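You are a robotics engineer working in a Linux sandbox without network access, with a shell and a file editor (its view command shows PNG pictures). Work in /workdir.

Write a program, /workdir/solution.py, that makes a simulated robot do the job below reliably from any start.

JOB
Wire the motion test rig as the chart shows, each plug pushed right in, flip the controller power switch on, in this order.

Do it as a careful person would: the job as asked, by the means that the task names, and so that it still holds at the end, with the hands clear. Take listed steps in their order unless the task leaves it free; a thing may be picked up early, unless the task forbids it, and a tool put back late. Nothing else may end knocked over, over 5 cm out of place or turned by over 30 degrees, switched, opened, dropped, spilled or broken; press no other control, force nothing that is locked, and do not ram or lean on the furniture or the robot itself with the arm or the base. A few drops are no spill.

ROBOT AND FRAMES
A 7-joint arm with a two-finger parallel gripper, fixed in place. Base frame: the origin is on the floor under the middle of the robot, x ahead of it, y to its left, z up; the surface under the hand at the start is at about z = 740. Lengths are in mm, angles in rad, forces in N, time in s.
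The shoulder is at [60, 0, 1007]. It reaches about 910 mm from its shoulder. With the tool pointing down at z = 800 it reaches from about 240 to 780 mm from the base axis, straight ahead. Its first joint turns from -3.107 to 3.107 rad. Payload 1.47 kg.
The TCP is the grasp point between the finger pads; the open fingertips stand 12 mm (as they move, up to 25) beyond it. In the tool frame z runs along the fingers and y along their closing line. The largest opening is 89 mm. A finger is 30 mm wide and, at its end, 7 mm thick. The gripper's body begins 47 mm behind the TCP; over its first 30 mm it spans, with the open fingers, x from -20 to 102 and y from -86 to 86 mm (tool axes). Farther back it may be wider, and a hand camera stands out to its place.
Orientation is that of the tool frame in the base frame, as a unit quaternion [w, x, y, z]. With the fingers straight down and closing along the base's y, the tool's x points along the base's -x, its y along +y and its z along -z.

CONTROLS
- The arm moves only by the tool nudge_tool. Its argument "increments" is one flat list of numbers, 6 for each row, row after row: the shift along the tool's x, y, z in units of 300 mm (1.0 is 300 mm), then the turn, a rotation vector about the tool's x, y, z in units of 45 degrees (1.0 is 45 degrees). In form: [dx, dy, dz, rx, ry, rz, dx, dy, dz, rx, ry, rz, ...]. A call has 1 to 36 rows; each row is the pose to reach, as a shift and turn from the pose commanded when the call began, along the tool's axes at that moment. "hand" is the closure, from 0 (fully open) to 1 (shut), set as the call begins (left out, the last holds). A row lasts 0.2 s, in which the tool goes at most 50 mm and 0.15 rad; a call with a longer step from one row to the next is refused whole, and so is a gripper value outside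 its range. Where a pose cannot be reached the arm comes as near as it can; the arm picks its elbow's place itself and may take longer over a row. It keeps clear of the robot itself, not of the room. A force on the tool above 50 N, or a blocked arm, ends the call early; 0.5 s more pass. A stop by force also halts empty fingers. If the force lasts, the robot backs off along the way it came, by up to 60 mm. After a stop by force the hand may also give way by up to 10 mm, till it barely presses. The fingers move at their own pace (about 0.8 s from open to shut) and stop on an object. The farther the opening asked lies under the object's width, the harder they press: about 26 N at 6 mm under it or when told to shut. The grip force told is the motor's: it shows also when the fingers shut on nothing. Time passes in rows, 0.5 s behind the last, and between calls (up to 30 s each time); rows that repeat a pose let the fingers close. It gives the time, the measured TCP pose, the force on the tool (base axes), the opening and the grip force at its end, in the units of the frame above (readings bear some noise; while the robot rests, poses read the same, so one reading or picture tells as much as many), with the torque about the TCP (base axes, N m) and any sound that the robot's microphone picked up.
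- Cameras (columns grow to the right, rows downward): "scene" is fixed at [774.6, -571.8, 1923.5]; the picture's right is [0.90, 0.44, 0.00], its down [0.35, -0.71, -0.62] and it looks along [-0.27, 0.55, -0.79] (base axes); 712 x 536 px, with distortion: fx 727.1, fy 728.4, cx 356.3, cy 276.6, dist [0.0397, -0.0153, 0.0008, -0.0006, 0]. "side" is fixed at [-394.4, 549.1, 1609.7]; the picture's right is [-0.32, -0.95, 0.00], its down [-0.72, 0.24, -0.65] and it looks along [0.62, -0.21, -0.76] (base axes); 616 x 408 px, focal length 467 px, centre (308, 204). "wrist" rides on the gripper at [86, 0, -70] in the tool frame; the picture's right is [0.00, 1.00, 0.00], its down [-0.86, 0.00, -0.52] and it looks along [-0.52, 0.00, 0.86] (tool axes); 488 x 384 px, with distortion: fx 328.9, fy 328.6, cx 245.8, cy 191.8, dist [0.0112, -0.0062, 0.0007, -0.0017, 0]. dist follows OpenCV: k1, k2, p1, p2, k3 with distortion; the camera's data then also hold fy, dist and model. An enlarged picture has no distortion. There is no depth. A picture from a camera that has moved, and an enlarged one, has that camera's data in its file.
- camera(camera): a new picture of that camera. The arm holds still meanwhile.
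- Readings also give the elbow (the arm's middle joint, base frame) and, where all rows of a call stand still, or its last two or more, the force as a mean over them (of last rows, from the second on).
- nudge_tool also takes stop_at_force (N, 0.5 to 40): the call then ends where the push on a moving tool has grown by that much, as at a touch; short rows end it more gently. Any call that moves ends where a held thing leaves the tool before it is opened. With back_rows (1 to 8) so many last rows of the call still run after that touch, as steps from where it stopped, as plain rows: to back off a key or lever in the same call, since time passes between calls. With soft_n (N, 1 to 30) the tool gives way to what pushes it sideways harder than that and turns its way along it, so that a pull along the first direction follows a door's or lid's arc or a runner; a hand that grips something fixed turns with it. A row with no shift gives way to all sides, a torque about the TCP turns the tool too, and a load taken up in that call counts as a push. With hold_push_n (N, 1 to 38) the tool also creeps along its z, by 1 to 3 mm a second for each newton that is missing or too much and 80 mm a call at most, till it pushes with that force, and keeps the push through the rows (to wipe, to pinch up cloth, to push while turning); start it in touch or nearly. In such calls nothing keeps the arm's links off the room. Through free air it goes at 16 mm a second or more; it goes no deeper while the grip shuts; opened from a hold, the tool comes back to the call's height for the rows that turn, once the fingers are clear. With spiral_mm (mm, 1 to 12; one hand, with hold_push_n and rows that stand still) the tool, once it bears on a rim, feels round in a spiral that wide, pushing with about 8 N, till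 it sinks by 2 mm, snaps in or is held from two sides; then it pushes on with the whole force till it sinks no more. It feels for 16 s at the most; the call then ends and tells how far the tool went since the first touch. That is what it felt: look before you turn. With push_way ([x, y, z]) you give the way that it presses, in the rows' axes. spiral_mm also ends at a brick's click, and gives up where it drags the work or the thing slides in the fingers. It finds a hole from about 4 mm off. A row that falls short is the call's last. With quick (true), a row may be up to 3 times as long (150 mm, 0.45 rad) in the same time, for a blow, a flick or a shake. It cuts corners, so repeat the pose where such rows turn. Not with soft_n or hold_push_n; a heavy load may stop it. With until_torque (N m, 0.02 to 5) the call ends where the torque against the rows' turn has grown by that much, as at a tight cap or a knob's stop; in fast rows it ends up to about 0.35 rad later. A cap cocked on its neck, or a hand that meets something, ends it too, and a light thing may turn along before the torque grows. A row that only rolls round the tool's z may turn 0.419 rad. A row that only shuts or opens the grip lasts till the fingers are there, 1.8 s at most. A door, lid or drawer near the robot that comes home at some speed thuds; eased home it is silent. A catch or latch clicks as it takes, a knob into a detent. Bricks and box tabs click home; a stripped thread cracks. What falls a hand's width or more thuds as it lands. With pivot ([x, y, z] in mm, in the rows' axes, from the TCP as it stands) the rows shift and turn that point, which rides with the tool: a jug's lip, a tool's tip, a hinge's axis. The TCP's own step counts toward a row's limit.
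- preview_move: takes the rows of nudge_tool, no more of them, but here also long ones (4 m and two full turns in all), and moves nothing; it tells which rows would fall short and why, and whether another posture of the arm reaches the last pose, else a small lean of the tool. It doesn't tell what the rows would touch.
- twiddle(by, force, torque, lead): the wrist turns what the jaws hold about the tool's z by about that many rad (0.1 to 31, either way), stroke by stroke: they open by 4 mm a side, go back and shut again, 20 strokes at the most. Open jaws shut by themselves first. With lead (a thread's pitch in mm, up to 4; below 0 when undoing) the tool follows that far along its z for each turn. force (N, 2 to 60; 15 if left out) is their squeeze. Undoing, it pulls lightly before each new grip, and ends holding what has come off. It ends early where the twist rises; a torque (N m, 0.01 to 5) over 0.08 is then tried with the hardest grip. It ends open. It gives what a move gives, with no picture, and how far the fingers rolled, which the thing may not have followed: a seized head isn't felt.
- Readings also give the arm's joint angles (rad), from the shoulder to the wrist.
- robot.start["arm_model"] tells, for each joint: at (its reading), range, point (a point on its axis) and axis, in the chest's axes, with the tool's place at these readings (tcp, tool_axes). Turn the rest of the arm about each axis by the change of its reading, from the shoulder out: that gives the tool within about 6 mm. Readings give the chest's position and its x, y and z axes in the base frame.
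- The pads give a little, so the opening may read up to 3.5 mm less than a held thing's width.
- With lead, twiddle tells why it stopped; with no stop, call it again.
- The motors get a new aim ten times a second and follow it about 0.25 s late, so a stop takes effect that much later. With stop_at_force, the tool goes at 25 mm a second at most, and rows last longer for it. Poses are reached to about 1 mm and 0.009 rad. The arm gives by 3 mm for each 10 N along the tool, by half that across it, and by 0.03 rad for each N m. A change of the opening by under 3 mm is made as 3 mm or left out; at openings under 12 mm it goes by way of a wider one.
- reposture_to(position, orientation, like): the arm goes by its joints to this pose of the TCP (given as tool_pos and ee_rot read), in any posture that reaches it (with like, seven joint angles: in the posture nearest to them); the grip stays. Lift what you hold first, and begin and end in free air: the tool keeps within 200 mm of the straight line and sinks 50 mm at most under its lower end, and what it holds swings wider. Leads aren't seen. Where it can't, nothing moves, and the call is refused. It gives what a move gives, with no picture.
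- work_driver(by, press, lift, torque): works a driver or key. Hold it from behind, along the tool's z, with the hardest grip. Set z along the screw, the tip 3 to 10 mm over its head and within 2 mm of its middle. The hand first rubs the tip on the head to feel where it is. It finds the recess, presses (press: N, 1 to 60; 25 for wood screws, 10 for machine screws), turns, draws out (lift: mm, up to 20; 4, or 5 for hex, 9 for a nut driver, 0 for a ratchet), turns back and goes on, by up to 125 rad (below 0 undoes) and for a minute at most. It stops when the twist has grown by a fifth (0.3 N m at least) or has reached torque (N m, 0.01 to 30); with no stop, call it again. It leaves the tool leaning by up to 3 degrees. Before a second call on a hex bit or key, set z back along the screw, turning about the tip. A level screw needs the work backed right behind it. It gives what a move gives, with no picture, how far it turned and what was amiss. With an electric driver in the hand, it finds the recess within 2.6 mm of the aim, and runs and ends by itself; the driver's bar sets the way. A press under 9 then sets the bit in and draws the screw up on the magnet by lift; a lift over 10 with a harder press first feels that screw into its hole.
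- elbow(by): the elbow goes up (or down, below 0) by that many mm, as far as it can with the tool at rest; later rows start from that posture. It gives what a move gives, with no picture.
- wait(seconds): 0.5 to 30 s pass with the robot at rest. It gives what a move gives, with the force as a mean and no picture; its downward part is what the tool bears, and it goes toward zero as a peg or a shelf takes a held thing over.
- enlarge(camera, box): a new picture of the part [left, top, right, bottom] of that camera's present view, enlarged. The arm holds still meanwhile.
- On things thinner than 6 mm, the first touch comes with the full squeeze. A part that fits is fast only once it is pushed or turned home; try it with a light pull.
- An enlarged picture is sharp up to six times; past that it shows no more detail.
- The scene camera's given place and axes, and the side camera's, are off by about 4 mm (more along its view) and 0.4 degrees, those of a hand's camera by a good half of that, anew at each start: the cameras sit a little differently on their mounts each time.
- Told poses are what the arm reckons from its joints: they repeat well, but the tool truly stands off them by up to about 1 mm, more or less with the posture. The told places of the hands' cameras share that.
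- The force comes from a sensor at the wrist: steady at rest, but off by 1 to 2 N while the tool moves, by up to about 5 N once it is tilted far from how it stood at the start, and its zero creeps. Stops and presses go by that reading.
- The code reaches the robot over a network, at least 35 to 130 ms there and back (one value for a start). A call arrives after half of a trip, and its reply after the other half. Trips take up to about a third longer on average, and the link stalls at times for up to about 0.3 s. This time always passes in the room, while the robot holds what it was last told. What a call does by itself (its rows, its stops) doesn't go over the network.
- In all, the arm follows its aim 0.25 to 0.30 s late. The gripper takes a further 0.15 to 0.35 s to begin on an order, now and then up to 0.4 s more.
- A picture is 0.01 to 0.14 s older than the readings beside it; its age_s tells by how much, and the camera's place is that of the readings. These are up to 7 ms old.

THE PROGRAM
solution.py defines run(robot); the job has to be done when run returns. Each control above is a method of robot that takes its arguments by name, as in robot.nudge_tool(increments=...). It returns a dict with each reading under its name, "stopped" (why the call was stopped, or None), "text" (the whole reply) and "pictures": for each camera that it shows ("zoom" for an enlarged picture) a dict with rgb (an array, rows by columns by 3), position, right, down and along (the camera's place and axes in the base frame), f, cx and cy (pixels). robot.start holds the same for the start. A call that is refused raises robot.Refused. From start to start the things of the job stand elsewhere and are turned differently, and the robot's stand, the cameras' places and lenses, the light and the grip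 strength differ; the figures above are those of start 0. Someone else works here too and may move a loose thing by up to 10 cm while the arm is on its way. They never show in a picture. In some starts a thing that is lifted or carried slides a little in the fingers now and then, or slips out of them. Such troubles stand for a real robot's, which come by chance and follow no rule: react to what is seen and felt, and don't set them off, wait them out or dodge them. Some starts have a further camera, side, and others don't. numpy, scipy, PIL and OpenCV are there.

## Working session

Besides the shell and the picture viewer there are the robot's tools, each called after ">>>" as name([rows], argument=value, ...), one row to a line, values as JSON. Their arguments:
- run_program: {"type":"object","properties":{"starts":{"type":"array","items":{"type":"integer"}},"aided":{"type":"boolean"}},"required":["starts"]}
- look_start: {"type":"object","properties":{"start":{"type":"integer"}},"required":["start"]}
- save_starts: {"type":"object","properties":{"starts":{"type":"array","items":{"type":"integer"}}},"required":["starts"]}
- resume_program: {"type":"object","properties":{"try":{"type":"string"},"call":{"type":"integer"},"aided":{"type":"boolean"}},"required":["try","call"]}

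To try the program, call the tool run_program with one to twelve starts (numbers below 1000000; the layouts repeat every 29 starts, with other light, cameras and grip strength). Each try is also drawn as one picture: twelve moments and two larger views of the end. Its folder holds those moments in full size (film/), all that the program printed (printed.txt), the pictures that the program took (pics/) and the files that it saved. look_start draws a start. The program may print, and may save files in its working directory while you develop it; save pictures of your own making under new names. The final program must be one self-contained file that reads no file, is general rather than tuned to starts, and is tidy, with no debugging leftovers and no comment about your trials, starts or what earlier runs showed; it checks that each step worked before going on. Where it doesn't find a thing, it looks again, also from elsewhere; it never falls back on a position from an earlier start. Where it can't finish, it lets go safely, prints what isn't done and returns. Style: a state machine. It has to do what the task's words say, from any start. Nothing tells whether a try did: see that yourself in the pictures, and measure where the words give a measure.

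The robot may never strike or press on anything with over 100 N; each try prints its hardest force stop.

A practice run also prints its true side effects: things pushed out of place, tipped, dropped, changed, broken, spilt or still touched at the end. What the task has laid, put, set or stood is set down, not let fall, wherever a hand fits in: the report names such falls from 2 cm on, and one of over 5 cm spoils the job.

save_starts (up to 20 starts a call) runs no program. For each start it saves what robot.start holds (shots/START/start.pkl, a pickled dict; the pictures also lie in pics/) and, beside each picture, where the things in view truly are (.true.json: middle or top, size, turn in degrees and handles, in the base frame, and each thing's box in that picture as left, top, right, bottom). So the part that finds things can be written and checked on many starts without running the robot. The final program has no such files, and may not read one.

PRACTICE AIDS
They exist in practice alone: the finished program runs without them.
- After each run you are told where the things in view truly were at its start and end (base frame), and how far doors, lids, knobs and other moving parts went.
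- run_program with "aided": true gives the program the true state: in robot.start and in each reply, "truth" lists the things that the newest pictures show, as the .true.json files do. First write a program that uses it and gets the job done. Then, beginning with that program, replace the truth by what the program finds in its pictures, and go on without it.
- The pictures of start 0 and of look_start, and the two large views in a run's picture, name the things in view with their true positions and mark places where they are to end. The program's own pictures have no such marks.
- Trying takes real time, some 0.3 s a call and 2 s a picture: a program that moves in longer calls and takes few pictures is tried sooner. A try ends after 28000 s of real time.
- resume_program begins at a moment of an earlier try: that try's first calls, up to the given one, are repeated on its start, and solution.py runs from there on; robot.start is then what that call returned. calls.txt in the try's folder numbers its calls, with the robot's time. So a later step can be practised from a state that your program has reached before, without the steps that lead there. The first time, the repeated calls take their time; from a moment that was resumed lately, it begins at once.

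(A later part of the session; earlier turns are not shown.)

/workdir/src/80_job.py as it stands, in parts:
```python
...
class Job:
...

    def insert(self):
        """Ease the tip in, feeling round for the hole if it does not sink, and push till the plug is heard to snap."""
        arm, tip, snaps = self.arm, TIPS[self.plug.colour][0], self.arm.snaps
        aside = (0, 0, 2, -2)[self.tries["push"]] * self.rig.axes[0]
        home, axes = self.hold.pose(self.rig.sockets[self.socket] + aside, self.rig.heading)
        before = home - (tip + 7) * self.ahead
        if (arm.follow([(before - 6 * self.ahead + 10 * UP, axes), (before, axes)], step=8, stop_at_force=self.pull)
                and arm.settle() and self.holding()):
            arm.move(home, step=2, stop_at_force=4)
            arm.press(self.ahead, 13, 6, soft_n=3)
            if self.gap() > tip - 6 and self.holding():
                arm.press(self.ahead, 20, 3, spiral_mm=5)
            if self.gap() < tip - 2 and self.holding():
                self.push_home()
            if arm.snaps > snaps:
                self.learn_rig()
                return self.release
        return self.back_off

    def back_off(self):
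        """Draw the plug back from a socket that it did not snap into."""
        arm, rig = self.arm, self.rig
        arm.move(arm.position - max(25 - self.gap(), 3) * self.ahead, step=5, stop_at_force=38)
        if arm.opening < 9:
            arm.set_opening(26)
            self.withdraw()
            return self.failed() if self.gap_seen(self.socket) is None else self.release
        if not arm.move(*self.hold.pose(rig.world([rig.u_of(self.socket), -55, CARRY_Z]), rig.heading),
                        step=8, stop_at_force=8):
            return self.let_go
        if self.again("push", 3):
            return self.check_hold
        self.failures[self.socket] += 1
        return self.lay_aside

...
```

```bash
cd /workdir && cat src/50_plugs.py src/60_table.py
```

```text
# ------------------------------------------------------------------- plugs

@dataclass
class Plug:
    """A plug lying on the table."""
    colour: str
    face: np.ndarray
    heading: float
    score: float = 1.0

    @property
    def middle(self):
        return self.face - level(self.heading) * PLUG_LENGTH / 2

    def local(self, points):
        return (points - self.face) @ turn(UP, self.heading)


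@functools.lru_cache(maxsize=None)
def plug_corners(colour):
    """The corners of what shows in the plug's colour: a square tip hides the
    lower front, and white shows only where the light falls."""
    half = np.array([PLUG_LENGTH, PLUG_WIDTH[colour], PLUG_HEIGHT]) / 2
    return np.array([(half - PLUG_CHAMFER * (1 - keep)) * (x, y, z) - [half[0], 0, 0]
                     for x, y, z in itertools.product((-1, 1), repeat=3) for keep in np.eye(3)
                     if z > 0 or not (colour == "white" or (colour in SQUARE_TIPPED and x > 0 and keep[0]))])


def plug_outline(view, colour, face, axes, count=40):
    """Points of the body that make its outline in this picture, their pixels,
    and the outward normals there."""
    corners = face + plug_corners(colour) @ axes.T
    px = view.project(corners)
    ring = ConvexHull(px).vertices
    ring = np.r_[ring, ring[0]]
    sides = np.diff(px[ring], axis=0)
    lengths = np.linalg.norm(sides, axis=1)
    run = np.r_[0, np.cumsum(lengths)]
    at = (np.arange(count) + 0.5) / count * run[-1]
    points = np.column_stack([np.interp(at, run, corners[ring, k]) for k in range(3)])
    normals = (sides[:, ::-1] * [1, -1] / lengths[:, None])[np.searchsorted(run, at) - 1]
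    return points, view.project(points), normals


def values_at(image, px):
    px = np.asarray(px, np.float32)
    flat = px.reshape(-1, px.shape[-2], 2)
    return cv2.remap(image, flat[..., 0], flat[..., 1], cv2.INTER_LINEAR).reshape(px.shape[:-1] + image.shape[2:])


def plug_likeness(view, mask, bare, colour, face, axes, shifts):
    """How well the colour mask shows a plug with no cord at its tip and a sleeve,
    not bare table, behind it; for each shift in pixels."""
    points, px, normals = plug_outline(view, colour, face, axes)
    scale = view.focal[0] / ((face - view.origin) @ view.axes[2])
    local = (points - face) @ axes
    clear = (local[:, 0] > 4 - PLUG_LENGTH) | (np.abs(local[:, 1]) > 6)

    def mean(pixels, image=mask):
        return values_at(image, pixels + shifts[:, None]).mean(1)

    def on_axis(*xs, ys=(-1.8, 0, 1.8)):
        return view.project(face + np.array([(x, y, 0) for x in xs for y in ys]) @ axes.T)

    body = np.minimum(mean(px - 2.2 * scale * normals), mean(on_axis(-6, -12, -18)))
    around = mean((px + 2.6 * scale * normals)[clear])
    rear = -PLUG_LENGTH - SLEEVE_LENGTH
    return (body - around + 0.4 * (mean(on_axis(rear + 3, rear, rear - 2)) - mean(on_axis(6, 9, 12, 17)))
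            - 0.6 * mean(on_axis(rear + 5, rear + 3, ys=(-2.8, 2.8)), bare))


def fit_outline(view, mask, colour, face, heading):
    """Shift and turn the plug so that its outline meets the mask's edge."""
    for reach in (3.0, 1.5, 1.2):
        axes = turn(UP, heading)
        points, px, normals = plug_outline(view, colour, face, axes, 64)
        scale = view.focal[0] / ((face - view.origin) @ view.axes[2])
        offset, slope = strongest_rise(mask, px, -normals, max(reach * scale, 1.5))
        weight = np.clip(slope / max(np.percentile(slope, 70), 1e-3), 0, 1) ** 2
        middle = face - axes[:, 0] * PLUG_LENGTH / 2
        ways = [axes[:, 0], axes[:, 1], np.cross(UP, points - middle) / 10]
        design = np.column_stack([((view.project(points + way) - px) * normals).sum(1)
                                  for way in ways] + [np.full(len(px), scale)]) / scale
        fit = least_squares(lambda x: np.r_[weight * (design @ x + offset / scale), 0.1 * x],
                            np.zeros(4), loss="cauchy", f_scale=0.4).x
        heading += fit[2] / 10
        face = middle + axes[:, :2] @ fit[:2] + level(heading) * PLUG_LENGTH / 2
    return face, heading


def plugs_in(view, maps, colour, hidden):
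    """Plugs of this colour lying on the table, outside the hidden pixels."""
    mask, bare = (np.where(hidden, 0, maps[name]).astype(np.float32) for name in (colour, "table"))
    ground = view.on_level(view.size / 2, LYING_Z)
    scale = view.focal[0] / np.linalg.norm(ground - view.origin)
    thick = cv2.GaussianBlur(mask, (0, 0), 4.5 * scale)
    peaks = np.argwhere((thick > 0.45) & (thick == cv2.dilate(thick, np.ones((int(8 * scale) * 2 + 1,) * 2))))
    ring = np.array([r * level(a) for r in (26, 34) for a in np.arange(0, 6.28, 0.3)])
    found = []
    for row, column in sorted(peaks, key=lambda p: -thick[p[0], p[1]])[:12]:
        middle = view.on_level([column, row], LYING_Z)
        around = (middle + ring)[view.shows(middle + ring)]
        if len(around) < 20 or values_at(maps["table"], view.project(around)).mean() < 0.25:
            continue
        step = view.focal[0] / ((middle - view.origin) @ view.axes[2])
        shifts = np.array(list(itertools.product(np.arange(-6, 6.1, 1.5) * step, repeat=2)))
        headings = np.arange(0, 2 * np.pi, np.pi / 16)
        scores = np.array([plug_likeness(view, mask, bare, colour, middle + level(h) * PLUG_LENGTH / 2,
                                         turn(UP, h), shifts) for h in headings])
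        h, s = np.unravel_index(scores.argmax(), scores.shape)
        if scores[h, s] < 0.55:
            continue
        face = view.on_level([column, row] + shifts[s], LYING_Z) + level(headings[h]) * PLUG_LENGTH / 2
        face, heading = fit_outline(view, mask, colour, face, headings[h])
        score = plug_likeness(view, mask, bare, colour, face, turn(UP, heading), np.zeros((1, 2)))[0]
        if score > 0.6 and view.shows(face - np.outer([-3, 34], level(heading)), 2).all():
            found.append(Plug(colour, face, wrap(heading), score))
    return found


def distinct(plugs):
    kept = []
    for plug in sorted(plugs, key=lambda p: -p.score):
        if all(np.linalg.norm(plug.middle - other.middle) > 13 for other in kept):
            kept.append(plug)
    return kept


def plug_edges(colour):
    """Points on those of the plug's edges that show from ahead and above,
    and the edges' directions."""
    c, top, lines = PLUG_CHAMFER, PLUG_HEIGHT / 2, []
    length, half_width, half_height = TIPS[colour]
    for s in (-1, 1):
        y, side, tip = s * (PLUG_WIDTH[colour] / 2 - c), s * PLUG_WIDTH[colour] / 2, s * half_width
        lines += [([-PLUG_LENGTH, 0, top - c], [-PLUG_LENGTH, y, top - c], 7), ([-c, 0, top], [-c, y, top], 6),
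                  ([0, 0, top - c], [0, y, top - c], 6), ([c - PLUG_LENGTH, y, top], [-c, y, top], 12),
                  ([-c, y, top], [-c, side, top - c], 2), ([0, y, top - c], [-c, side, top - c], 2),
                  ([-c, side, top - c], [-c, side, c - top], 4)]
        if colour in SQUARE_TIPPED:
            end = length - 3
            lines += [([2, tip, half_height], [end, tip, half_height], 6),
                      ([end, 0, half_height], [end, tip, half_height], 6)]
        else:
            lines += [([0, y, c - top], [-c, side, c - top], 2), ([0, tip + s, c - top], [0, y, c - top], 3),
                      ([length / 2, tip, 0], [length - 2, tip, 0], 5)]
    points = np.vstack([np.linspace(a, b, 2 * n + 1)[1::2] for a, b, n in lines])
    return points, np.vstack([np.tile(unit(np.subtract(b, a)), (n, 1)) for a, b, n in lines])


@dataclass
class Hold:
    """How a plug sits in the hand: its face in the tool frame, and the tool's
    pitch and roll that make it level."""
    face: np.ndarray
    pitch: float
    roll: float = 0.0

    @property
    def depth(self):
        """How far down the plug's middle the fingers reach."""
        return FINGER_REACH + PLUG_HEIGHT / 2 - self.face[2] + PLUG_LENGTH / 2 * np.sin(self.pitch)

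    def pose(self, face, heading):
        axes = tool_axes(heading, self.pitch, self.roll)
        return face - axes @ self.face, axes


def fit_held(view, colour, guess):
    """How the plug sits in the hand, searched around the guess, and how plainly
    its edges show there (0 to 1).  A plug that is gripped askew holds the jaws apart."""
    position, axes = view.tool
    points, along = plug_edges(colour)
    pivot = np.array([-PLUG_LENGTH / 2, 0, 0])
    middle = guess.face + pivot @ tool_axes(0, guess.pitch)
    ray = unit((middle - CAMERA_AT) * [1, 0, 1])
    ways = np.array([np.cross(ray, [0, 1, 0]), ray, [0, 1, 0]])
    shade = np.log(view.rgb.astype(np.float32) + 12)
    skew = (view.opening - PLUG_WIDTH[colour]) / 8

    def slopes(blur):
        smooth = cv2.GaussianBlur(shade, (0, 0), blur)
        return np.dstack([np.gradient(smooth, axis=1), np.gradient(smooth, axis=0)]) * blur

    def merit(field_, shifts, pitch, roll):
        """The edges' contrast; the plug seldom moves along the line of sight without moving across it too."""
        rot = axes @ tool_axes(0, pitch, roll).T
        world = position + axes @ middle + (points - pivot) @ rot.T
        _, normals = pixel_normals(view, world, along @ rot.T, along @ rot.T)
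        g = values_at(field_, view.project(world + (shifts @ ways @ axes.T)[:, None]))
        across = np.linalg.norm(g[..., :3] * normals[:, :1] + g[..., 3:] * normals[:, 1:], axis=-1)
        moved = 1.5 + np.abs(shifts[:, 0]) + 8 * abs(pitch - guess.pitch)
        return (across / (across + 0.05)).mean(1) - 0.012 * (shifts[:, 1] / moved) ** 2 - 0.003 * moved

    coarse, fine = slopes(2.5), slopes(1.3)
    shifts = np.array(list(itertools.product(np.arange(-9, 9, 0.33), (-6, -3, 0, 3, 6), np.arange(-2.4, 2.5, 0.4))))
    tilts = list(itertools.product(guess.pitch + np.arange(-0.6, 0.61, 0.04), (-skew, skew) if skew > 0.04 else (0.0,)))
    grid = np.array([merit(coarse, shifts, *tilt) for tilt in tilts])
    fits = []
    for k in np.argsort(-grid.max(1))[:6]:
        start = np.r_[shifts[grid[k].argmax()], tilts[k]]
        simplex = np.vstack([start, start + np.diag([0.2, 1.0, 0.2, 0.02, 0.02])])
        fits.append(minimize(lambda x: -merit(fine, x[None, :3], *x[3:])[0], start, method="Nelder-Mead",
                             options={"initial_simplex": simplex, "xatol": 0.005, "fatol": 1e-4}))
    best = min(fits, key=lambda fit: fit.fun)
    return Hold(middle + best.x[:3] @ ways - pivot @ tool_axes(0, *best.x[3:]), *best.x[3:]), -best.fun



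# ------------------------------------------------------------------- table

# The rig's solid parts: u from, u to, v from, v to, height over the table.
BLOCKS = np.array([
    (-260, 372, 0, 85, 67),                                  # housings
    (-116, -60, 3, 62, 82), (-180, -146, 10, 50, 82),        # fan, end stop
    (-245, -221, 14, 46, 122), (-10, 10, 12, 48, 90),        # probe, switch
    (231, 277, 7, 55, 108), (319, 365, 7, 55, 108),          # motors
    (245, 263, 20, 42, 126), (333, 351, 20, 42, 126),        # their shafts
    (-220, 380, 110, 400, 270),                              # chart
], float)
EDGE_V = -280.0    # the table's front edge
CORD_RADIUS = 2.5
CORD_Z = TABLE_Z + CORD_RADIUS
CORD_DROP = ((32, 60, 90, 120, 145), TABLE_Z + np.array([38, 35, 24, 11, 2.5]))    # z by distance from a socket
TRACE_STEP = 6.0
PAD_HALF, PAD_THICKNESS, FINGER_REACH = 15.0, 7.0, 25.3


def corners_of(blocks):
    return (np.column_stack([blocks[:, 0], blocks[:, 2], np.full(len(blocks), TABLE_Z - 50)]),
            np.column_stack([blocks[:, 1], blocks[:, 3], TABLE_Z + blocks[:, 4]]))


def gap_to(blocks, points):
    """How far the nearest of the points stays from the blocks."""
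    low, high = corners_of(blocks)
    return np.maximum(low - points[:, None], points[:, None] - high).max(-1).min()


@functools.lru_cache(maxsize=None)
def hand_points(opening):
    """Points on the outside of the hand, in the tool frame."""
    points = []
    for z in np.r_[np.arange(FINGER_REACH, -72, -4), 17]:
        outer = np.interp(-z, [-17.1, -17, 22, 37, 47], [PAD_THICKNESS, 14.5, 17, 37, 51])
        spread = np.interp(-z, [22, 47], [opening / 2, 7 + opening / 4])
        depth = PAD_HALF if z > -18 else 20
        points += [(x, s * (spread + y), z) for x in np.linspace(-depth, depth, 5)
                   for y in (0, outer / 2, outer) for s in (-1, 1)]
    points += [(s * x, y, z) for x, z in ((25, -48), (32, -62), (38, -76), (55, -86), (55, -120))
               for y in np.linspace(-51, 51, 11) for s in (-1, 1)]
    points += [(x, y, -62) for x in np.linspace(38, 109, 9) for y in (-20, -7, 7, 20)]
    return np.array(points)


def hidden_in(view, rig, blocks):
    """The pixels in which the fingers, the blocks or the floor show instead of the table."""
    rays, origin = view.pixel_rays()[::2, ::2] @ rig.axes.T, rig.local(view.origin)
    hidden = origin[1] + rays[..., 1] * (TABLE_Z - origin[2]) / np.minimum(rays[..., 2], -1e-3) < EDGE_V - 12
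    for low, high in zip(*corners_of(blocks)):
        low[2] = TABLE_Z + (high[2] - TABLE_Z - 18) * (high[1] <= 0)    # plugs in sockets overhang
        ends = (np.array([low - 1, high + 1]) - origin)[:, None, None] / (rays + 1e-9)
        hidden |= np.maximum(ends.min(0).max(-1), 0) < ends.max(0).min(-1)
    hidden = cv2.resize(hidden.astype(np.uint8), tuple(map(int, view.size)), interpolation=cv2.INTER_NEAREST)
    position, axes = view.tool
    reach = np.interp(view.opening, [26, 49, 89], [FINGER_REACH, 23, 12.3])
    for s in (-1, 1):
        finger = np.array([(x, s * (view.opening / 2 + y), z) for x in (-PAD_HALF, PAD_HALF)
                           for y, z in ((0, reach), (8, reach), (15, reach - 8), (0, -30), (40, -30))])
        cv2.fillConvexPoly(hidden, cv2.convexHull(view.project(position + finger @ axes.T).astype(np.int32)), 1)
    return hidden > 0


class Table:
    """The loose plugs and the cords, as some pictures show them."""

    def __init__(self, views, rig, filled, mirages=()):
        self.rig, self.filled = rig, list(filled)
        self.blocks = np.vstack([BLOCKS] + [(u - 8, u + 8, -PLUG_LENGTH - SLEEVE_LENGTH, 0, 46)
                                            for u in map(rig.u_of, filled)])
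        seen = [(view, colour_maps(view), hidden_in(view, rig, self.blocks)) for view in views]
        self.plugs = distinct(
            plug for view, maps, hidden in seen for colour in CHART for plug in plugs_in(view, maps, colour, hidden)
            if plug.score > 0.95 or all(np.linalg.norm(plug.middle - place) > 15 for place in mirages))
        self.plugs = [plug for colour in CHART for plug in self.plugs_of(colour)[:len(self.open_sockets(colour))]]
        self.cords = {}
        for colour in CHART:
            points = np.vstack([self.cord_in(*picture, colour) for picture in seen])
            self.cords[colour] = points[np.unique(np.round(points[:, :2] / 2), axis=0, return_index=True)[1]]

    def cord_in(self, view, maps, hidden, colour):
        """Where this colour's pixels are: on the table, on the way down from a socket, or on a plug."""
        near_table = cv2.blur(maps["table"], (2 * int(view.focal[0] / 40) + 1,) * 2) > 0.12
        pixels = np.argwhere((maps[colour] > 0.55) & near_table & ~hidden)[:, ::-1]
        rays = view.rays(pixels)

        def at(z):
            return view.origin + rays * (z - view.origin[2]) / np.minimum(rays[:, 2:], -1e-3)

        points, keep = at(CORD_Z), np.ones(len(rays), bool)
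        for socket in set(dict(CHART[colour])).intersection(self.filled):
            hanging, mouth = at(CORD_Z), self.rig.sockets[socket]
            for _ in range(8):
                run = np.linalg.norm((hanging - mouth)[:, :2], axis=1, keepdims=True)
                hanging = (hanging + at(np.interp(run, *CORD_DROP))) / 2
            u, v, _ = self.rig.axes @ (hanging - mouth).T
            below = (abs(u) < -0.6 * v) & (hanging[:, 2] > points[:, 2])
            points[below] = hanging[below]
        for plug in self.plugs:
            length, half_width, half_height = TIPS[plug.colour]
            x, y, _ = plug.local(at(LYING_Z + half_height / 2)).T
            if plug.colour == colour:
                keep &= (abs(x + PLUG_LENGTH / 2) > PLUG_LENGTH / 2 + 8) | (abs(y) > 12)
            elif colour == "white":    # the metal tips look white too
                keep &= (abs(x - length / 2) > length / 2 + 3) | (abs(y) > half_width + 2)
            on_top = at(CORD_Z + PLUG_HEIGHT)
            x, y, _ = plug.local(on_top).T
            across = (abs(x + PLUG_LENGTH / 2) < PLUG_LENGTH / 2) & (abs(y) < 6.5)
            points[across] = on_top[across]
        return points[keep]

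    def fill_in(self, wider, view, without):
        """Add what a wider look has shown beyond this table's one picture."""
        self.plugs += [plug for plug in wider.plugs if plug is not without
                       and all(np.linalg.norm(plug.middle - other.middle) > 13 for other in self.plugs)]
        for colour, points in wider.cords.items():
            self.cords[colour] = np.vstack([self.cords[colour], points[~view.shows(points)]])

    def open_sockets(self, colour):
        """This lead's empty sockets, from right to left."""
        return [name for name, _ in sorted(CHART[colour], key=lambda end: end[1]) if name not in self.filled]

    def plugs_of(self, colour):
        return [plug for plug in self.plugs if plug.colour == colour]

    def touching(self, first, second):
        """Whether these two cords cross or lie against each other."""
        a, b = (self.cords[colour][self.cords[colour][:, 2] < LYING_Z, :2] for colour in (first, second))
        return len(a) > 0 and len(b) > 0 and (distance_matrix(a, b) < 4).any(1).sum() >= 3

    def clearance(self, position, axes, opening, ignore=None):
        """How far the hand stays from the rig and from the plugs."""
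        points = position + hand_points(opening) @ axes.T
        gaps = [gap_to(self.blocks, self.rig.local(points)) - 2]
        for plug in self.plugs:
            if plug is not ignore and np.linalg.norm(plug.middle - position) < 100:
                block = np.array([[-PLUG_LENGTH - SLEEVE_LENGTH, TIPS[plug.colour][0], -7.5, 7.5, PLUG_HEIGHT]])
                gaps.append(gap_to(block, plug.local(points) + LYING_Z * UP))
        return min(gaps)

    def cords_at(self, frame, along, across, skip=None, raised=False):
        """The area of cord on both sides of a frame's axis, within these ranges."""
        count = 0
        for colour, points in self.cords.items():
            if colour != skip:
                x, y, z = frame.local(points).T
                count += ((x > along[0]) & (x < along[1]) & (abs(y) > across[0]) & (abs(y) < across[1])
                          & ((z > 2) | (not raised))).sum()
        return 4 * count

    def trace(self, plug):
        """Places along the plug's cord to its far end, each heading toward the plug."""
        points = self.cords[plug.colour][:, :2]
        points = points[(distance_matrix(points, points) < 6).sum(1) >= 8]
        start = plug.face - level(plug.heading) * (PLUG_LENGTH + SLEEVE_LENGTH) if plug.score > 0.9 else plug.middle
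        nodes = np.vstack([start[:2], points])
        gaps = distance_matrix(nodes, nodes)
        effort, before = dijkstra(np.where(gaps < 40, gaps * (1 + gaps / 12), 0), indices=0, return_predecessors=True)
        path = [np.argmax(np.where(np.isfinite(effort), effort, 0))]
        while path[0]:
            path.insert(0, before[path[0]])
        run = np.r_[0, np.cumsum(gaps[path[:-1], path[1:]])]
        line = np.column_stack([np.interp(np.arange(0, run[-1], TRACE_STEP), run, nodes[path, k]) for k in (0, 1)])
        places = []
        for behind, here, beyond in zip(line, line[2:], line[4:]):
            near = points[np.linalg.norm(points - here, axis=1) < 6]
            places.append(Plug(plug.colour, at_height(near.mean(0) if len(near) else here, LYING_Z),
                               np.arctan2(*(behind - beyond)[::-1]), float(len(near) > 0)))
        return places


def gap_at_socket(view, rig, socket):
    """How far the plug stands out of this socket, or None if it is not there."""
    colour, mouth, axes = SOCKET_COLOUR[socket], rig.sockets[socket], turn(UP, rig.heading)
    mask = np.where(hidden_in(view, rig, BLOCKS[:1]), 0, colour_maps(view)[colour]).astype(np.float32)
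    x, y = np.meshgrid(np.arange(-48, -6, 0.25), np.arange(-14, 14.1, 0.25))
    top = view.sample(mask, mouth + np.stack([x, y, np.full_like(x, PLUG_HEIGHT / 2 - PLUG_CHAMFER)], -1) @ axes.T)
    across = y[(top > 0.5) & (abs(x + 21) < 3)]
    if not len(across):
        return None
    flanks = [top[abs(y[:, 0] - np.median(across) - side) < 0.5].mean(0) for side in (-5.3, 5.3)]
    body = np.minimum(*flanks) > 0.5    # wider than the sleeve to both sides
    steps = np.cumsum(body[::-1] - 0.5)[::-1]
    if steps.max() < 4:
        return None
    return -x[0, steps.argmax()] - PLUG_LENGTH
```

```bash
cd /workdir && cat src/70_plan.py; diff old/src11/80_job.py src/80_job.py; for f in src/*.py; do cmp -s $f old/src11/$(basename $f) || echo differs $f; done
```

```text
# ---------------------------------------------------------------- planning

CARRY_Z = SOCKET_Z + 13.0
CARRY_V = -85.0
CORD_SPAN = 320.0    # how far a cord reaches without strain
TUGS = (50, 75, 100, 130, 170)
TUG_LIFT = 7.0
PITCHES = (0.0, 0.12, 0.22, 0.34)
WAYS_TO_GRASP = (    # opening, setback, lift, cost
    (26, 5, 1.8, 0.0), (21, 5, 1.8, 0.3), (21, 11, 1.8, 0.9), (21, -7, 1.8, 0.6), (21, -16, 1.8, 1.4),
    (24, 5, 6.0, 1.5), (21, 11, 6.0, 2.4), (21, -7, 6.0, 1.8), (21, -16, 6.0, 2.9))


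@dataclass
class Grasp:
    """How the hand comes down on a plug or a cord."""
    target: Plug
    pitch: float
    roll: float
    opening: float
    setback: float    # of the pads behind the plug's face
    lift: float       # of the fingertips over the table; below 0 they go on till they touch it
    cost: float = 0.0

    @property
    def axes(self):
        return tool_axes(self.target.heading, self.pitch, self.roll)

    @property
    def upward(self):
        return turn(level(self.target.heading), self.roll) @ UP

    @property
    def position(self):
        axes, outer = self.axes, self.opening / 2 + PAD_THICKNESS
        position = self.target.face - level(self.target.heading) * self.setback - axes @ [PAD_HALF, 0, FINGER_REACH]
        lowest = position[2] + min(axes[2] @ [-PAD_HALF, y, FINGER_REACH] for y in (-outer, outer))
        return position + self.upward * (TABLE_Z + self.lift - lowest) / self.upward[2]


def hold_of(grasp, position):
    return Hold((grasp.target.face - position) @ grasp.axes * [1, 0, 1], grasp.pitch)


def can_insert(kin, rig, socket, hold, margin=0.0):
    position, axes = hold.pose(rig.sockets[socket] + margin * (level(rig.heading) - 0.4 * UP), rig.heading)
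    return (gap_to(BLOCKS, rig.local(position + hand_points(14) @ axes.T)) > 0.3
            and kin.posture(position + 5 * level(rig.heading), axes) is not None)


def cords_beside(table, grasp):
    """The area of cord between the plug and the open fingers."""
    along = (-grasp.setback - 2 * PAD_HALF, -grasp.setback)
    return table.cords_at(grasp.target, along, (PLUG_WIDTH[grasp.target.colour] / 2 + 1, grasp.opening / 2 + 3))


def cords_in_way(table, grasp):
    """The area of cord that the fingers would land on, pinch or shut in."""
    plug, half = grasp.target, PLUG_WIDTH[grasp.target.colour] / 2
    along, outer = (-grasp.setback - 2 * PAD_HALF - 1, -grasp.setback + 1), grasp.opening / 2 + PAD_THICKNESS + 1
    raised = (table.cords_at(plug, along, (-1, half + 2), raised=True)
              + table.cords_at(plug, along, (half + 2, outer - 3), raised=True) / 3)
    if grasp.lift > 2 * CORD_RADIUS:
        return raised
    return (raised + table.cords_at(plug, along, (half + 1, half + 9), plug.colour)
            + table.cords_at(plug, along, (half + 9, outer)))


def fits(kin, table, grasp, ignore=None):
    return (table.clearance(grasp.position, grasp.axes, grasp.opening, ignore) > 1
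            and kin.posture(grasp.position, grasp.axes) is not None)


def plan_grasp(kin, table, plug, socket, boldness=0, max_roll=0.3):
    """The best way to take this plug, or None; the bolder, the more cord may be in the way.
    A grasp that cannot go on to the socket costs more, as the plug has to be laid down again."""
    away = -np.sign(np.sin(plug.heading - table.rig.heading))
    rolls = [away * roll for roll in (0.0, 0.1, -0.1, 0.2, -0.2, 0.28) if roll <= max_roll]
    grasps = []
    for pitch, (opening, setback, lift, cost) in itertools.product(PITCHES, WAYS_TO_GRASP):
        upright = Grasp(plug, pitch, 0.0, opening, setback, lift)
        direct = can_insert(kin, table.rig, socket, hold_of(upright, upright.position), margin=2.5)
        cords = cords_in_way(table, upright)
        if cords <= 20 + 50 * boldness:
            cost += 2 * pitch + 2.5 * (not direct) + max(cords - 20, 0) / 25
            grasps += [Grasp(plug, pitch, roll, max(opening, 21 + 5 * abs(roll)), setback, lift - abs(roll),
                             cost + 4 * abs(roll))
                       for roll in rolls if pitch + abs(roll) < (0.23 if lift > 2 * CORD_RADIUS else 0.63)]
    return next((grasp for grasp in sorted(grasps, key=lambda g: g.cost) if fits(kin, table, grasp, plug)), None)


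def awkwardness(kin, table, spot, plug):
    """How bad a place on the table is for this plug."""
    u, v, _ = table.rig.local(spot.middle)
    others = [np.linalg.norm(other.middle - spot.middle) for other in table.plugs if other is not plug]
    return (min(table.cords_at(spot, (-45, 15), (-1, 28), plug.colour), 150)
            + 0.5 * min(table.cords_at(spot, (-60, 30), (-1, 42), plug.colour), 100)
            + 3 * max(0, v + 105) + 5 * max(0, -225 - v) + 4 * max(0, 60 - min(others, default=60))
            + 3 * max(0, np.linalg.norm((spot.middle - kin.shoulder)[:2]) - 640))


def overstretch(table, socket, point, length):
    """By how much a point is too far from the lead's plugged-in end for this length of cord."""
    if other_end(socket) not in table.filled:
        return 0.0
    anchor = table.rig.sockets[other_end(socket)] - 45 * level(table.rig.heading)
    return max(0.0, np.linalg.norm((point - anchor)[:2]) - length)


def pinches(kin, table, plug, turns=(np.pi, 0.0)):
    """Ways to pinch the plug's cord where no other lies near, each with the length from there to the plug."""
    for count, place in list(enumerate(table.trace(plug)))[:48:2]:
        along = (-PAD_HALF - 2, PAD_HALF + 2)
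        cords = table.cords_at(place, along, (-1, 8), plug.colour) + table.cords_at(place, along, (8, 19))
        if place.score and cords <= 100 and table.rig.local(place.face)[1] > EDGE_V + 15:
            ways = [Grasp(Plug(plug.colour, place.face, place.heading + angle), 0.0, 0.0, 20, -PAD_HALF, -1.7, cords)
                    for angle in turns]
            for pinch in itertools.islice((way for way in ways if fits(kin, table, way)), 1):
                yield pinch, PLUG_LENGTH / 2 + SLEEVE_LENGTH + (count + 2) * TRACE_STEP


def plan_tug(kin, table, plug, socket, earlier):
    """Where to pinch the plug's cord and by how much to draw it along, in
    another way than the earlier ones; or None."""
    options = []
    for (pinch, span), heading, length in itertools.product(pinches(kin, table, plug),
                                                            np.arange(0, 6.28, np.pi / 8), TUGS):
        shift = length * level(heading)
        goal = pinch.target.face + shift
        trail = plug.middle - goal
        drawn = np.linalg.norm(trail) - span
        if drawn < 25 or not EDGE_V + 25 < table.rig.local(goal)[1] < -80:
            continue
        after = Plug(plug.colour, goal + (span + PLUG_LENGTH / 2) * unit(trail), np.arctan2(trail[1], trail[0]))
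        track = np.array([plug.middle, after.middle])
        bumped = sum(distance_to_path(other.middle, track) < min(26, np.linalg.norm(other.middle - plug.middle) - 1)
                     for other in table.plugs if other is not plug)
        swept = table.cords_at(Plug(plug.colour, pinch.target.face, heading), (0, length + 15), (-1, 16), plug.colour)
        repeated = sum(np.linalg.norm(old.position - pinch.position) < 25 and unit(way) @ unit(shift) > 0.6
                       for old, way in earlier)
        options.append((3 * pinch.cost + 0.4 * span + 0.2 * length + max(0, 60 - drawn) + 0.1 * swept
                        + 100 * (bumped + repeated) + awkwardness(kin, table, after, plug)
                        + 10 * overstretch(table, socket, goal, CORD_SPAN - span), pinch, shift))
    for _, pinch, shift in sorted(options, key=lambda option: option[0]):
        track = pinch.position + TUG_LIFT * UP + np.outer(np.linspace(0, 1, 9), shift)
        if (all(table.clearance(point, pinch.axes, pinch.opening) > 1 for point in track)
                and kin.posture(track[-1], pinch.axes) is not None):
            return pinch, shift
    return None


def plan_haul(kin, table, plug):
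    """For a plug that hangs over the table's edge: where to pinch its cord, and
    where to lay that place down again, along the rig; or None."""
    rig = table.rig

    def crowding(rest):
        spot = Plug(plug.colour, rest.target.face - 120 * rest.axes[:, 0], rest.target.heading + np.pi)
        return awkwardness(kin, table, spot, plug)

    pinch, _ = min(pinches(kin, table, plug, [np.pi]), key=lambda way: 3 * way[0].cost + way[1], default=(None, 0))
    if pinch is None:
        return None
    u = rig.local(pinch.target.face)[0]
    rests = [replace(pinch, target=Plug(plug.colour, rig.world([u + 40 * side, v, LYING_Z]), rig.heading + 1.9 * side))
             for side in (-1, 1) for v in (-200, -170)]
    return pinch, min(rests, key=crowding)


def free_spot(kin, table, plug, hold, socket):
    """Where on the table the held plug can be laid down and taken again easily."""
    rig, best, best_cost = table.rig, plug, np.inf
    u = rig.local(plug.face)[0]
    for du, v in itertools.product(range(-120, 121, 20), range(-220, -90, 15)):
        spot = Plug(plug.colour, rig.world([u + du, v, LYING_Z]), plug.heading)
        cost = (awkwardness(kin, table, spot, plug) + 0.5 * np.linalg.norm(spot.face - plug.face)
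                + 0.2 * np.linalg.norm(spot.face - rig.sockets[socket])
                + 10 * overstretch(table, socket, spot.face, CORD_SPAN - 30))
        if cost < best_cost:
            pose = hold.pose(spot.face, spot.heading)
            if table.clearance(*pose, 26, plug) > 1 and kin.posture(*pose) is not None:
                best, best_cost = spot, cost
    return best


def plan_turn_over(kin, rig, socket, hold):
    """For a plug on edge: a place some way from its lead's other socket, the way on from there,
    the plug's heading across that way, and its rolled holds in the air and at the table."""
    far = other_end(socket)
    side, plans = np.sign(rig.u_of(far) - rig.u_of(socket)), []
    for slant, pitch in itertools.product((0.45, 0.7, 0.25), (0.0, 0.25)):
        heading = rig.heading - slant * side
        away = -side * level(heading + np.pi / 2)
        top = at_height(rig.sockets[far] - 45 * level(rig.heading) + 215 * away, TABLE_Z + 130)
        bent, laid = (Hold(hold.face, pitch, roll * side) for roll in (1.2, 0.95))
        poses = bent.pose(top, heading), bent.pose(top + 110 * away, heading), laid.pose(top - 115 * UP, heading)
        postures = [kin.posture(*pose) for pose in poses]
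        plans.append((sum(joints is not None and joints[5] > 0.3 for joints in postures),
                      (top, away, heading, bent, laid)))
    return max(plans, key=lambda plan: plan[0])[1]


def other_end(socket):
    return next(name for name, _ in CHART[SOCKET_COLOUR[socket]] if name != socket)


def pairings(table):
    """Loose plugs with the sockets they should go to: a lead's left end to its
    left socket, so that the cord does not cross itself.  A plug that was not
    seen is looked for where its cord ends."""
    rig, pairs = table.rig, []
    for colour in CHART:
        sockets, plugs = table.open_sockets(colour), table.plugs_of(colour)
        known = plugs or [Plug(colour, rig.sockets[name], rig.heading)
                          for name, _ in CHART[colour] if name not in sockets]
        if known and len(plugs) < len(sockets):
            plugs += [Plug(colour, end.face - 30 * level(end.heading), end.heading + np.pi, 0.0)
                      for end in table.trace(known[0])[-1:]]
        pairs += zip(sorted(plugs, key=lambda plug: rig.local(plug.middle)[0]), sockets)
    return pairs


def distance_to_path(point, path):
    a, run = path[:-1], np.diff(path, axis=0)
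    k = np.clip(((point - a) * run).sum(1) / ((run ** 2).sum(1) + 1e-9), 0, 1)
    return np.linalg.norm(a + k[:, None] * run - point, axis=1).min()


def crosses(first, second):
    def side(a, b, c):
        return (b[0] - a[0]) * (c[1] - a[1]) > (b[1] - a[1]) * (c[0] - a[0])

    return any(side(a, b, c) != side(a, b, d) and side(c, d, a) != side(c, d, b)
               for a, b in zip(first, first[1:]) for c, d in zip(second, second[1:]))


class Forecast:
    """A rough idea, in u and v, of how the cords will come to lie: for finding
    the order in which the leads hamper each other least."""

    def __init__(self, table, pairs):
        self.rig, self.filled = table.rig, frozenset(table.filled)
        self.lying = {name: self.rig.local(plug.middle)[:2] for plug, name in pairs}
        self.tangles = [set(pair) for pair in itertools.combinations(CHART, 2) if table.touching(*pair)]
        self.hampers, self.least = functools.cache(self.hampers), functools.cache(self.least)

    def anchor(self, socket):
        """Where a socket's cord comes down to the table."""
        return np.array([self.rig.u_of(socket), -100.0])

    def place(self, socket, anchored):
        """Where this socket's plug lies; plugging in its other end may draw it along."""
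        place, anchor = self.lying[socket], self.anchor(other_end(socket))
        if not anchored or other_end(socket) in self.filled:
            return place
        return anchor + unit(place - anchor) * min(np.linalg.norm(place - anchor), CORD_SPAN - 40)

    def cord(self, colour, done):
        """A lead's path, with these of its sockets filled."""
        if len(done) == 2:
            b, a = sorted(map(self.rig.u_of, done))
            return np.array([(a, 0), (a - 10, -80), (a - 30, -145), (a - 60, -155), (b + 10, -115), (b, -60), (b, 0)])
        return np.array([point for name in done for point in (self.anchor(name) * [1, 0], self.anchor(name))]
                        + [self.place(name, bool(done)) for name, _ in CHART[colour]
                           if name in self.lying and name not in done])

    def hampers(self, socket, anchored, colour, done):
        """How much a lead with these sockets filled hampers taking a plug to its socket."""
        own, far, place = SOCKET_COLOUR[socket], other_end(socket), self.place(socket, anchored)
        drawn = [self.lying[far], self.place(far, True)] if far in self.lying and not anchored else []
        in_way = np.interp(place[1], [-125, -90, -60], [0, 3, 8]) * sum(
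            np.exp(-((place[0] - self.rig.u_of(name)) / 42) ** 4) for name in done)
        if colour == own and drawn:
            slack = max(0, 230 - np.linalg.norm(drawn[1] - self.anchor(socket)))
            risk = np.interp(drawn[1][1], [-240, -190, -110, -60], [3, 1, 1, 3])    # of the edge and of the rig
            return np.linalg.norm(drawn[1] - drawn[0]) / 250 + risk * slack / 100
        goal = self.anchor(socket) * [1, 0.7]
        if {own, colour} in self.tangles and len(done) < 2:    # a long way drags the loose lead along
            in_way += max(0, np.linalg.norm(place - goal) - 200) / 60
            if drawn:
                in_way += np.linalg.norm(drawn[1] - drawn[0]) / 150
        if colour == own or not done:
            return in_way
        other = self.cord(colour, done)
        covers = 2.5 * np.exp(-(distance_to_path(place, other[1:]) / 25) ** 2) if len(other) > 2 else 0.0
        cords = self.cord(own, self.filled & {far}), self.cord(own, [far] * anchored)
        hooks = any(crosses(other, cord) for cord in cords) and crosses(other, [place, goal])
        drag = distance_to_path(goal, other)
        return (in_way + covers + 2 * crosses(other, drawn)
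                + (5 + drag / 25 if hooks else 0.3) * (len(done) == 1) + (1 + drag / 70) * (hooks and len(done) == 2))

    def cost(self, socket, filled):
        """The hindrance now and later if this socket is filled next."""
        return self.least(filled | {socket}) + sum(
            self.hampers(socket, other_end(socket) in filled, colour, filled.intersection(dict(ends)))
            for colour, ends in CHART.items())

    def least(self, filled):
        return min((self.cost(socket, filled) for socket in self.lying if socket not in filled), default=0.0)
161,162c161,162
<         """Bring the open fingers down round a plug or a cord, to the table if the
<         grasp is a low one, pressing cords out of the way; True if they got there."""
---
>         """Bring the open fingers down round a plug or a cord, pressing other
>         cords out of the way; True if they got there."""
169c169
<             if not arm.move(position - 2.5 * upward * (grasp.lift < 2 * CORD_RADIUS), step=4, stop_at_force=force):
---
>             if not arm.move(position, step=4, stop_at_force=force):
194c194
<             room = (grasp.opening - nearly) / 2 * np.tan(abs(grasp.roll)) + 1
---
>             room = (grasp.opening - nearly) / 2 * np.tan(abs(grasp.roll)) + 2
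277c277
<         """Push the plug in till it is heard to snap; after a miss, feel round for the hole."""
---
>         """Ease the tip in, feeling round for the hole if it does not sink, and push till the plug is heard to snap."""
285,287c285,288
<             if self.tries["push"]:
<                 arm.press(self.ahead, 34, 3, spiral_mm=5)
<             if not self.tries["push"] or (arm.snaps == snaps and self.gap() < tip - 2):
---
>             arm.press(self.ahead, 13, 6, soft_n=3)
>             if self.gap() > tip - 6 and self.holding():
>                 arm.press(self.ahead, 20, 3, spiral_mm=5)
>             if self.gap() < tip - 2 and self.holding():
346a348
>         self.failures[self.socket] += 0.25
differs src/70_plan.py
differs src/80_job.py
```

```bash
cd /workdir && cat dev/ed.py && python3 - <<'E'
import re
new=open('src/80_job.py').read(); old=open('old/src11/80_job.py').read()
def fn(s): 
    i=s.index('    def insert(self):'); j=s.index('    def back_off(self):'); return i,j
i,j=fn(new); a,b=fn(old)
new=new[:i]+old[a:b]+new[j:]
open('src/80_job.py','w').write(new)
print(old[a:b])
E
ls; ls runs | tail -30; cat dev/lg.sh; cat dev/sum.sh; cat dev/show.py
```

```text
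def sub(p,a,b,n=1):
    s=open(p).read(); assert s.count(a)>=1,(p,a); open(p,'w').write(s.replace(a,b) if n==0 else s.replace(a,b,n))
def cut(p,a,b,new):
    s=open(p).read(); i=s.index(a); j=s.index(b,i) if b else len(s); open(p,'w').write(s[:i]+new+s[j:])
    def insert(self):
        """Push the plug in till it is heard to snap; after a miss, feel round for the hole."""
        arm, tip, snaps = self.arm, TIPS[self.plug.colour][0], self.arm.snaps
        aside = (0, 0, 2, -2)[self.tries["push"]] * self.rig.axes[0]
        home, axes = self.hold.pose(self.rig.sockets[self.socket] + aside, self.rig.heading)
        before = home - (tip + 7) * self.ahead
        if (arm.follow([(before - 6 * self.ahead + 10 * UP, axes), (before, axes)], step=8, stop_at_force=self.pull)
                and arm.settle() and self.holding()):
            arm.move(home, step=2, stop_at_force=4)
            if self.tries["push"]:
                arm.press(self.ahead, 34, 3, spiral_mm=5)
            if not self.tries["push"] or (arm.snaps == snaps and self.gap() < tip - 2):
                self.push_home()
            if arm.snaps > snaps:
                self.learn_rig()
                return self.release
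        return self.back_off


__pycache__
dev
old
pics
runs
shots
solution.py
src
start0
view
047_start198
047_start207
048_start178
049_start178
050_start176
051_start185
052_start203
052_start210
052_start214
052_start216
052_start218
052_start222
052_start224
052_start226
052_start229
052_start234
052_start236
052_start265
053_start232
053_start237
053_start239
053_start240
053_start243
053_start245
053_start247
053_start251
053_start252
053_start259
053_start263
053_start294
#!/bin/bash
# lg.sh RUN FROM TO
awk -v a=$2 -v b=$3 '/^#[0-9]+ /{n=substr($1,2)+0} n>=a&&n<=b' /workdir/runs/$1/log.txt | grep -v "choose\|survey" | sed 's/stopped in row \([0-9]*\): the force on the tool changed by as much as was as[a-z]*/row \1/; s/np.float64//' | cut -c1-${W:-150}
#!/bin/bash
# sum.sh RUN... -> one line per pick
for d in "$@"; do echo "== $d"; python3 - "$d" <<'P'
import sys,re,numpy as np
out=''
for l in open(f'/workdir/runs/{sys.argv[1]}/log.txt'):
    m=re.match(r"#(\d+) (\d+)s (\w+) ?(.*)",l)
    if m:
        n,t,s,x=m.groups()
        if s=='aim': x=eval(x); out+=f"\n#{n} {x[1].replace('controller ','')}"+('' if x[2]>1 else f'({x[2]})')
        elif s=='grip': g=eval(x); out+='' if g['c']<.5 else ' g(%s)'%','.join(f'{k}{float(v):g}' for k,v in g.items() if (k,v) not in(('p',0),('r',0),('s',5),('l',1.8),('o',26)))
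        elif s=='lift': out+=f' w{x}'
        elif s in('tug','slide','lay_aside','let_go','reseat','turn_over','haul'): out+=f' #{n}:{s}'
        elif s in('inspect','flip_switch','finish'): out+=f'\n#{n} {t}s {s}'
    elif 'held #' in l:
        q=float(l.split()[-3]); d=float(l.split()[-5]); out+=(f' q{q}' if q<.62 else '')+(f' dp{d}' if abs(d)>.1 else '')
    elif ' push 13' in l:
        m=re.search(r"from (\S+) (True|False) face-socket \[(.*?), (.*?),",l); out+=f' {m[1]}>{-float(m[4]):g}'+'!'*(m[2]=='True')
    elif ' push 20' in l:
        m=re.search(r"from (\S+) (True|False) face-socket \[(.*?), (.*?),",l); out+=f' S{-float(m[4]):g}'+'!'*(m[2]=='True')
    elif ' push 3' in l:
        m=re.search(r"push \d+ (\w+) from (\S+) (True|False) face-socket \[(.*?), (.*?),",l); out+=' '+('ok' if m[3]=='True' else f'F[{m[4]},{m[5]}]')
    elif 'slideplan' in l or 'tugplan' in l: out+=' '+re.sub(r"\.0|[' ]",'',l.split('plan')[1].strip())
    elif '  pinch ' in l: out+=' P'+l.split()[1][0]+l.split()[2]
    elif '  shut ' in l: out+=' shut'+l.split()[1]
    elif 'SHORT' in l: out+=' short'
    elif 'passed its limit' in l: out+=' LIMIT'
    elif 'descend failed' in l: out+=' DF'
    elif ' gap #' in l: out+=' '+l.split()[-1]
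    elif 'Error' in l: out+='\n'+l
print(re.sub(r'ok\n#\d+ ','ok | ',out.strip()))
P
done
import sys; sys.path.insert(0,'/workdir/dev')
from lib import *
# usage: show.py cols scale run:n,n,n[.k] ...
ims=[]
for a in sys.argv[3:]:
    d,ns=a.split(':'); L=runlog(d)
    for n in ns.split(','):
        n,_,k=n.partition('.')
        for e in L:
            if e[1]==int(n):
                vs=e[2] if isinstance(e[2],list) else [e[2]]
                for v in ([vs[int(k)]] if k else vs):
                    im=gam(V(v)); cv2.putText(im,f'{d[4:]} #{n}',(4,14),0,0.5,(0,255,255),1); ims.append(im)
mosaic(ims,int(sys.argv[1]),'/workdir/view/a.png',float(sys.argv[2]))
```

```bash
cd /workdir && dev/sum.sh 053_start294; cat dev/trace.py
```

```text
== 053_start294
#25 end stop w13.9 5.8>0.3! F[-1.0,4.1]
#62 PROBE g(r-0.2,l1.6,c0.8) w13.9 10.6>6.2 ok | STOP w13.9 12.0>7.9 ok | bed probe w13.9 11.9>7.5 ok | fan w13.9 10.0>5.6 S3.8! F[0.4,-0.2]
#199 FAN(0.91) g(o21,s-16,l6,c5.4) w13.9 #210:lay_aside
#225 X motor(0.92) g(p0.12,o24,l6,c1.7) w15.2 10.6>7 ok | FAN(0.93) g(o24,l6,c1.5) w13.9 10.2>7.4 S3.4! F[-0.2,-1.6]
#293 X #295:tug ([45,-66],[201,-56],40,by,[120,-50]) PT2.3
#323 X w20.5 #335:lay_aside
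#349 X w20.1 #365:lay_aside
#380 X g(o24,l6,c1.5) #390:tug ([161,-131],[242,-172],0,by,[157,-65]) PT3.3
#414 X g(o24,l6,c1.5) #427:tug ([305,-210],[344,-241],0,by,[157,65]) PT3.3
#450 Y w14.9 14.6>7.1 ok | Y motor g(p0.12,o24,l6,c1.7) w15.2 q0.58 dp-0.387 #499:lay_aside
#513 Y motor w13.9 #525:turn_over
#545 Y motor w14.9 10.5>7.4 ok | X w20.5 #596:lay_aside
#611 X w20.5 #625:lay_aside
#640 X w20.5 #654:lay_aside
#669 X w20.5 #680:lay_aside
#696 X w20.1 #710:lay_aside
#754 1465s finish


# ---- development tracing
import pickle, traceback
_LOG=[]; _DATA=[]; _N=[0]
def _p(*a):
    s=' '.join(str(x) for x in a); _LOG.append(s)
def _r(x,n=1): return np.round(np.asarray(x,float),n).tolist()
class _Spy:
    def __init__(s,robot): s._r=robot; s.start=robot.start; s.Refused=robot.Refused
    def __getattr__(s,name):
        f=getattr(s._r,name)
        def g(**k):
            _N[0]+=1; r=f(**k)
            if name in('nudge_tool','reposture_to'):
                heard=[l for l in r['text'].split('\n') if 'heard' in l or 'first touch' in l]
                if r['stopped'] or heard: _p('     #%d'%_N[0],'STOP' if r['stopped'] else '',(r['stopped'] or '')[:70],' '.join(heard)[:200],'F',_r(r['ft_force']),'z',r['tool_pos'][2],'w',r['gripper_width'])
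            if 'out of reach' in r['text'] and name=='nudge_tool': _p('     #%d'%_N[0],'SHORT',r['text'].split('out of reach')[1].split('\n')[0][34:160])
            if 'truth' in r: _Spy.truth=r['truth']
            return r
        return g
_Spy.truth=None
_fit=fit_held
def fit_held(view,colour,g):
    r=_fit(view,colour,g); _DATA.append(('held',_N[0],dict(view.__dict__),colour,g.face,g.pitch))
    _p('     held #%d'%_N[0],_r(g.face),'d',_r(r[0].face-g.face),'roll',round(r[0].roll,2),'pitch',round(g.pitch,2),'d',round(r[0].pitch-g.pitch,3),'q',round(r[1],2),'w',view.opening); return r
_ti=Table.__init__
def _tinit(s,views,rig,filled,*a):
    _ti(s,views,rig,filled,*a); _DATA.append(('table',_N[0],[dict(v.__dict__) for v in views],dict(rig.__dict__),list(filled),_Spy.truth))
    _p('     table #%d'%_N[0],' '.join('%s(%d,%d,%d|%.2f)'%(p.colour[0],*rig.local(p.middle)[:2],np.degrees(wrap(p.heading-rig.heading)),p.score) for p in sorted(s.plugs,key=lambda p:p.colour)))
Table.__init__=_tinit
_ph=Arm.press
def _push(s,way,force,rows,**k):
    j=_Spy.job; g=j.gap() if j.hold else 0; n=s.snaps; _ph(s,way,force,rows,**k); P,R=s.measured()
    if j.hold: _p('     push',force,'spiral' if 'spiral_mm' in k else 'soft','from',_r(g),s.snaps>n,'face-socket',_r(j.rig.axes@(P+R@j.hold.face-j.rig.sockets[j.socket])),'F',_r(j.rig.axes@s.force),'w',s.opening,'tilt',_r(rotvec(R@tool_axes(j.rig.heading,j.hold.pitch).T)@j.rig.axes.T,3))
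Arm.press=_push
_gs=gap_at_socket
def gap_at_socket(view,rig,socket):
    r=_gs(view,rig,socket); _DATA.append(('gap',_N[0],dict(view.__dict__),dict(rig.__dict__),socket)); _p('     gap #%d'%_N[0],socket,r); return r
_ps=plan_tug
def plan_tug(kin,table,plug,socket,*a):
    r=_ps(kin,table,plug,socket,*a); _p('     tugplan',r and (_r(table.rig.local(plug.middle)[:2],0),_r(table.rig.local(r[0].target.face)[:2],0),int(r[0].cost),'by',_r((table.rig.axes@r[1])[:2],0))); return r
_pi=Job.pinch
def _pinch(s,g):
    r=_pi(s,g); _p('     pinch',r,s.arm.opening,'off',_r(s.arm.position-g.position)); return r
Job.pinch=_pinch
_de=Job.descend
def _desc(s,g):
    r=_de(s,g)
    if not r: _p('     descend failed, off',_r(s.arm.position-g.position),'joints',_r(s.arm.joints,2))
    return r
Job.descend=_desc
_so=Job.shut_on
def _shut(s,g):
    _so(s,g)
    if not s.holding(): _p('     shut',s.arm.opening,'z',_r(s.arm.measured()[0][2])); _snap(s,'shut',s.arm.look_closely(g.target.middle,2.5))
Job.shut_on=_shut
def _make(spy):
    job=Job(spy); return job,job.find_rig
def _snap(job,tag,view=None):
    _DATA.append(('pic',_N[0]+(view is None),dict((view or job.arm.look()).__dict__))); _p('     pic #%d'%_N[0],tag)
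def run(robot):
    job,state=_make(_Spy(robot)); names=[]; _Spy.job=job
    try:
        while state is not None:
            n=state.__name__; x=''; names.append(n)
            if n=='aim': x=(job.plug.colour,job.socket,round(float(job.plug.score),2))
            if n=='grip': g=job.grasp; x=dict(p=g.pitch,r=round(float(g.roll),2),o=g.opening,s=g.setback,l=g.lift,c=round(float(g.cost),1))
            if n=='lift': x=job.arm.opening
            if n in('check_hold',): x=(_r(job.arm.joints[:3]),job.arm.opening)
            _p('#%d %.0fs'%(_N[0],job.arm.reply['time']),n,x)
            state=state()
    except Exception:
        _p(traceback.format_exc()); print(traceback.format_exc()[-600:])
    open('log.txt','w').write('\n'.join(_LOG)+'\n'); pickle.dump(_DATA,open('data.pkl','wb'))
    C=Counter(names); print(int(job.arm.reply['time']),{k:C[k] for k in C if k in('survey','tug','lay_aside','let_go','insert','slide','reseat','turn_over','haul')},dict(job.failures))
```

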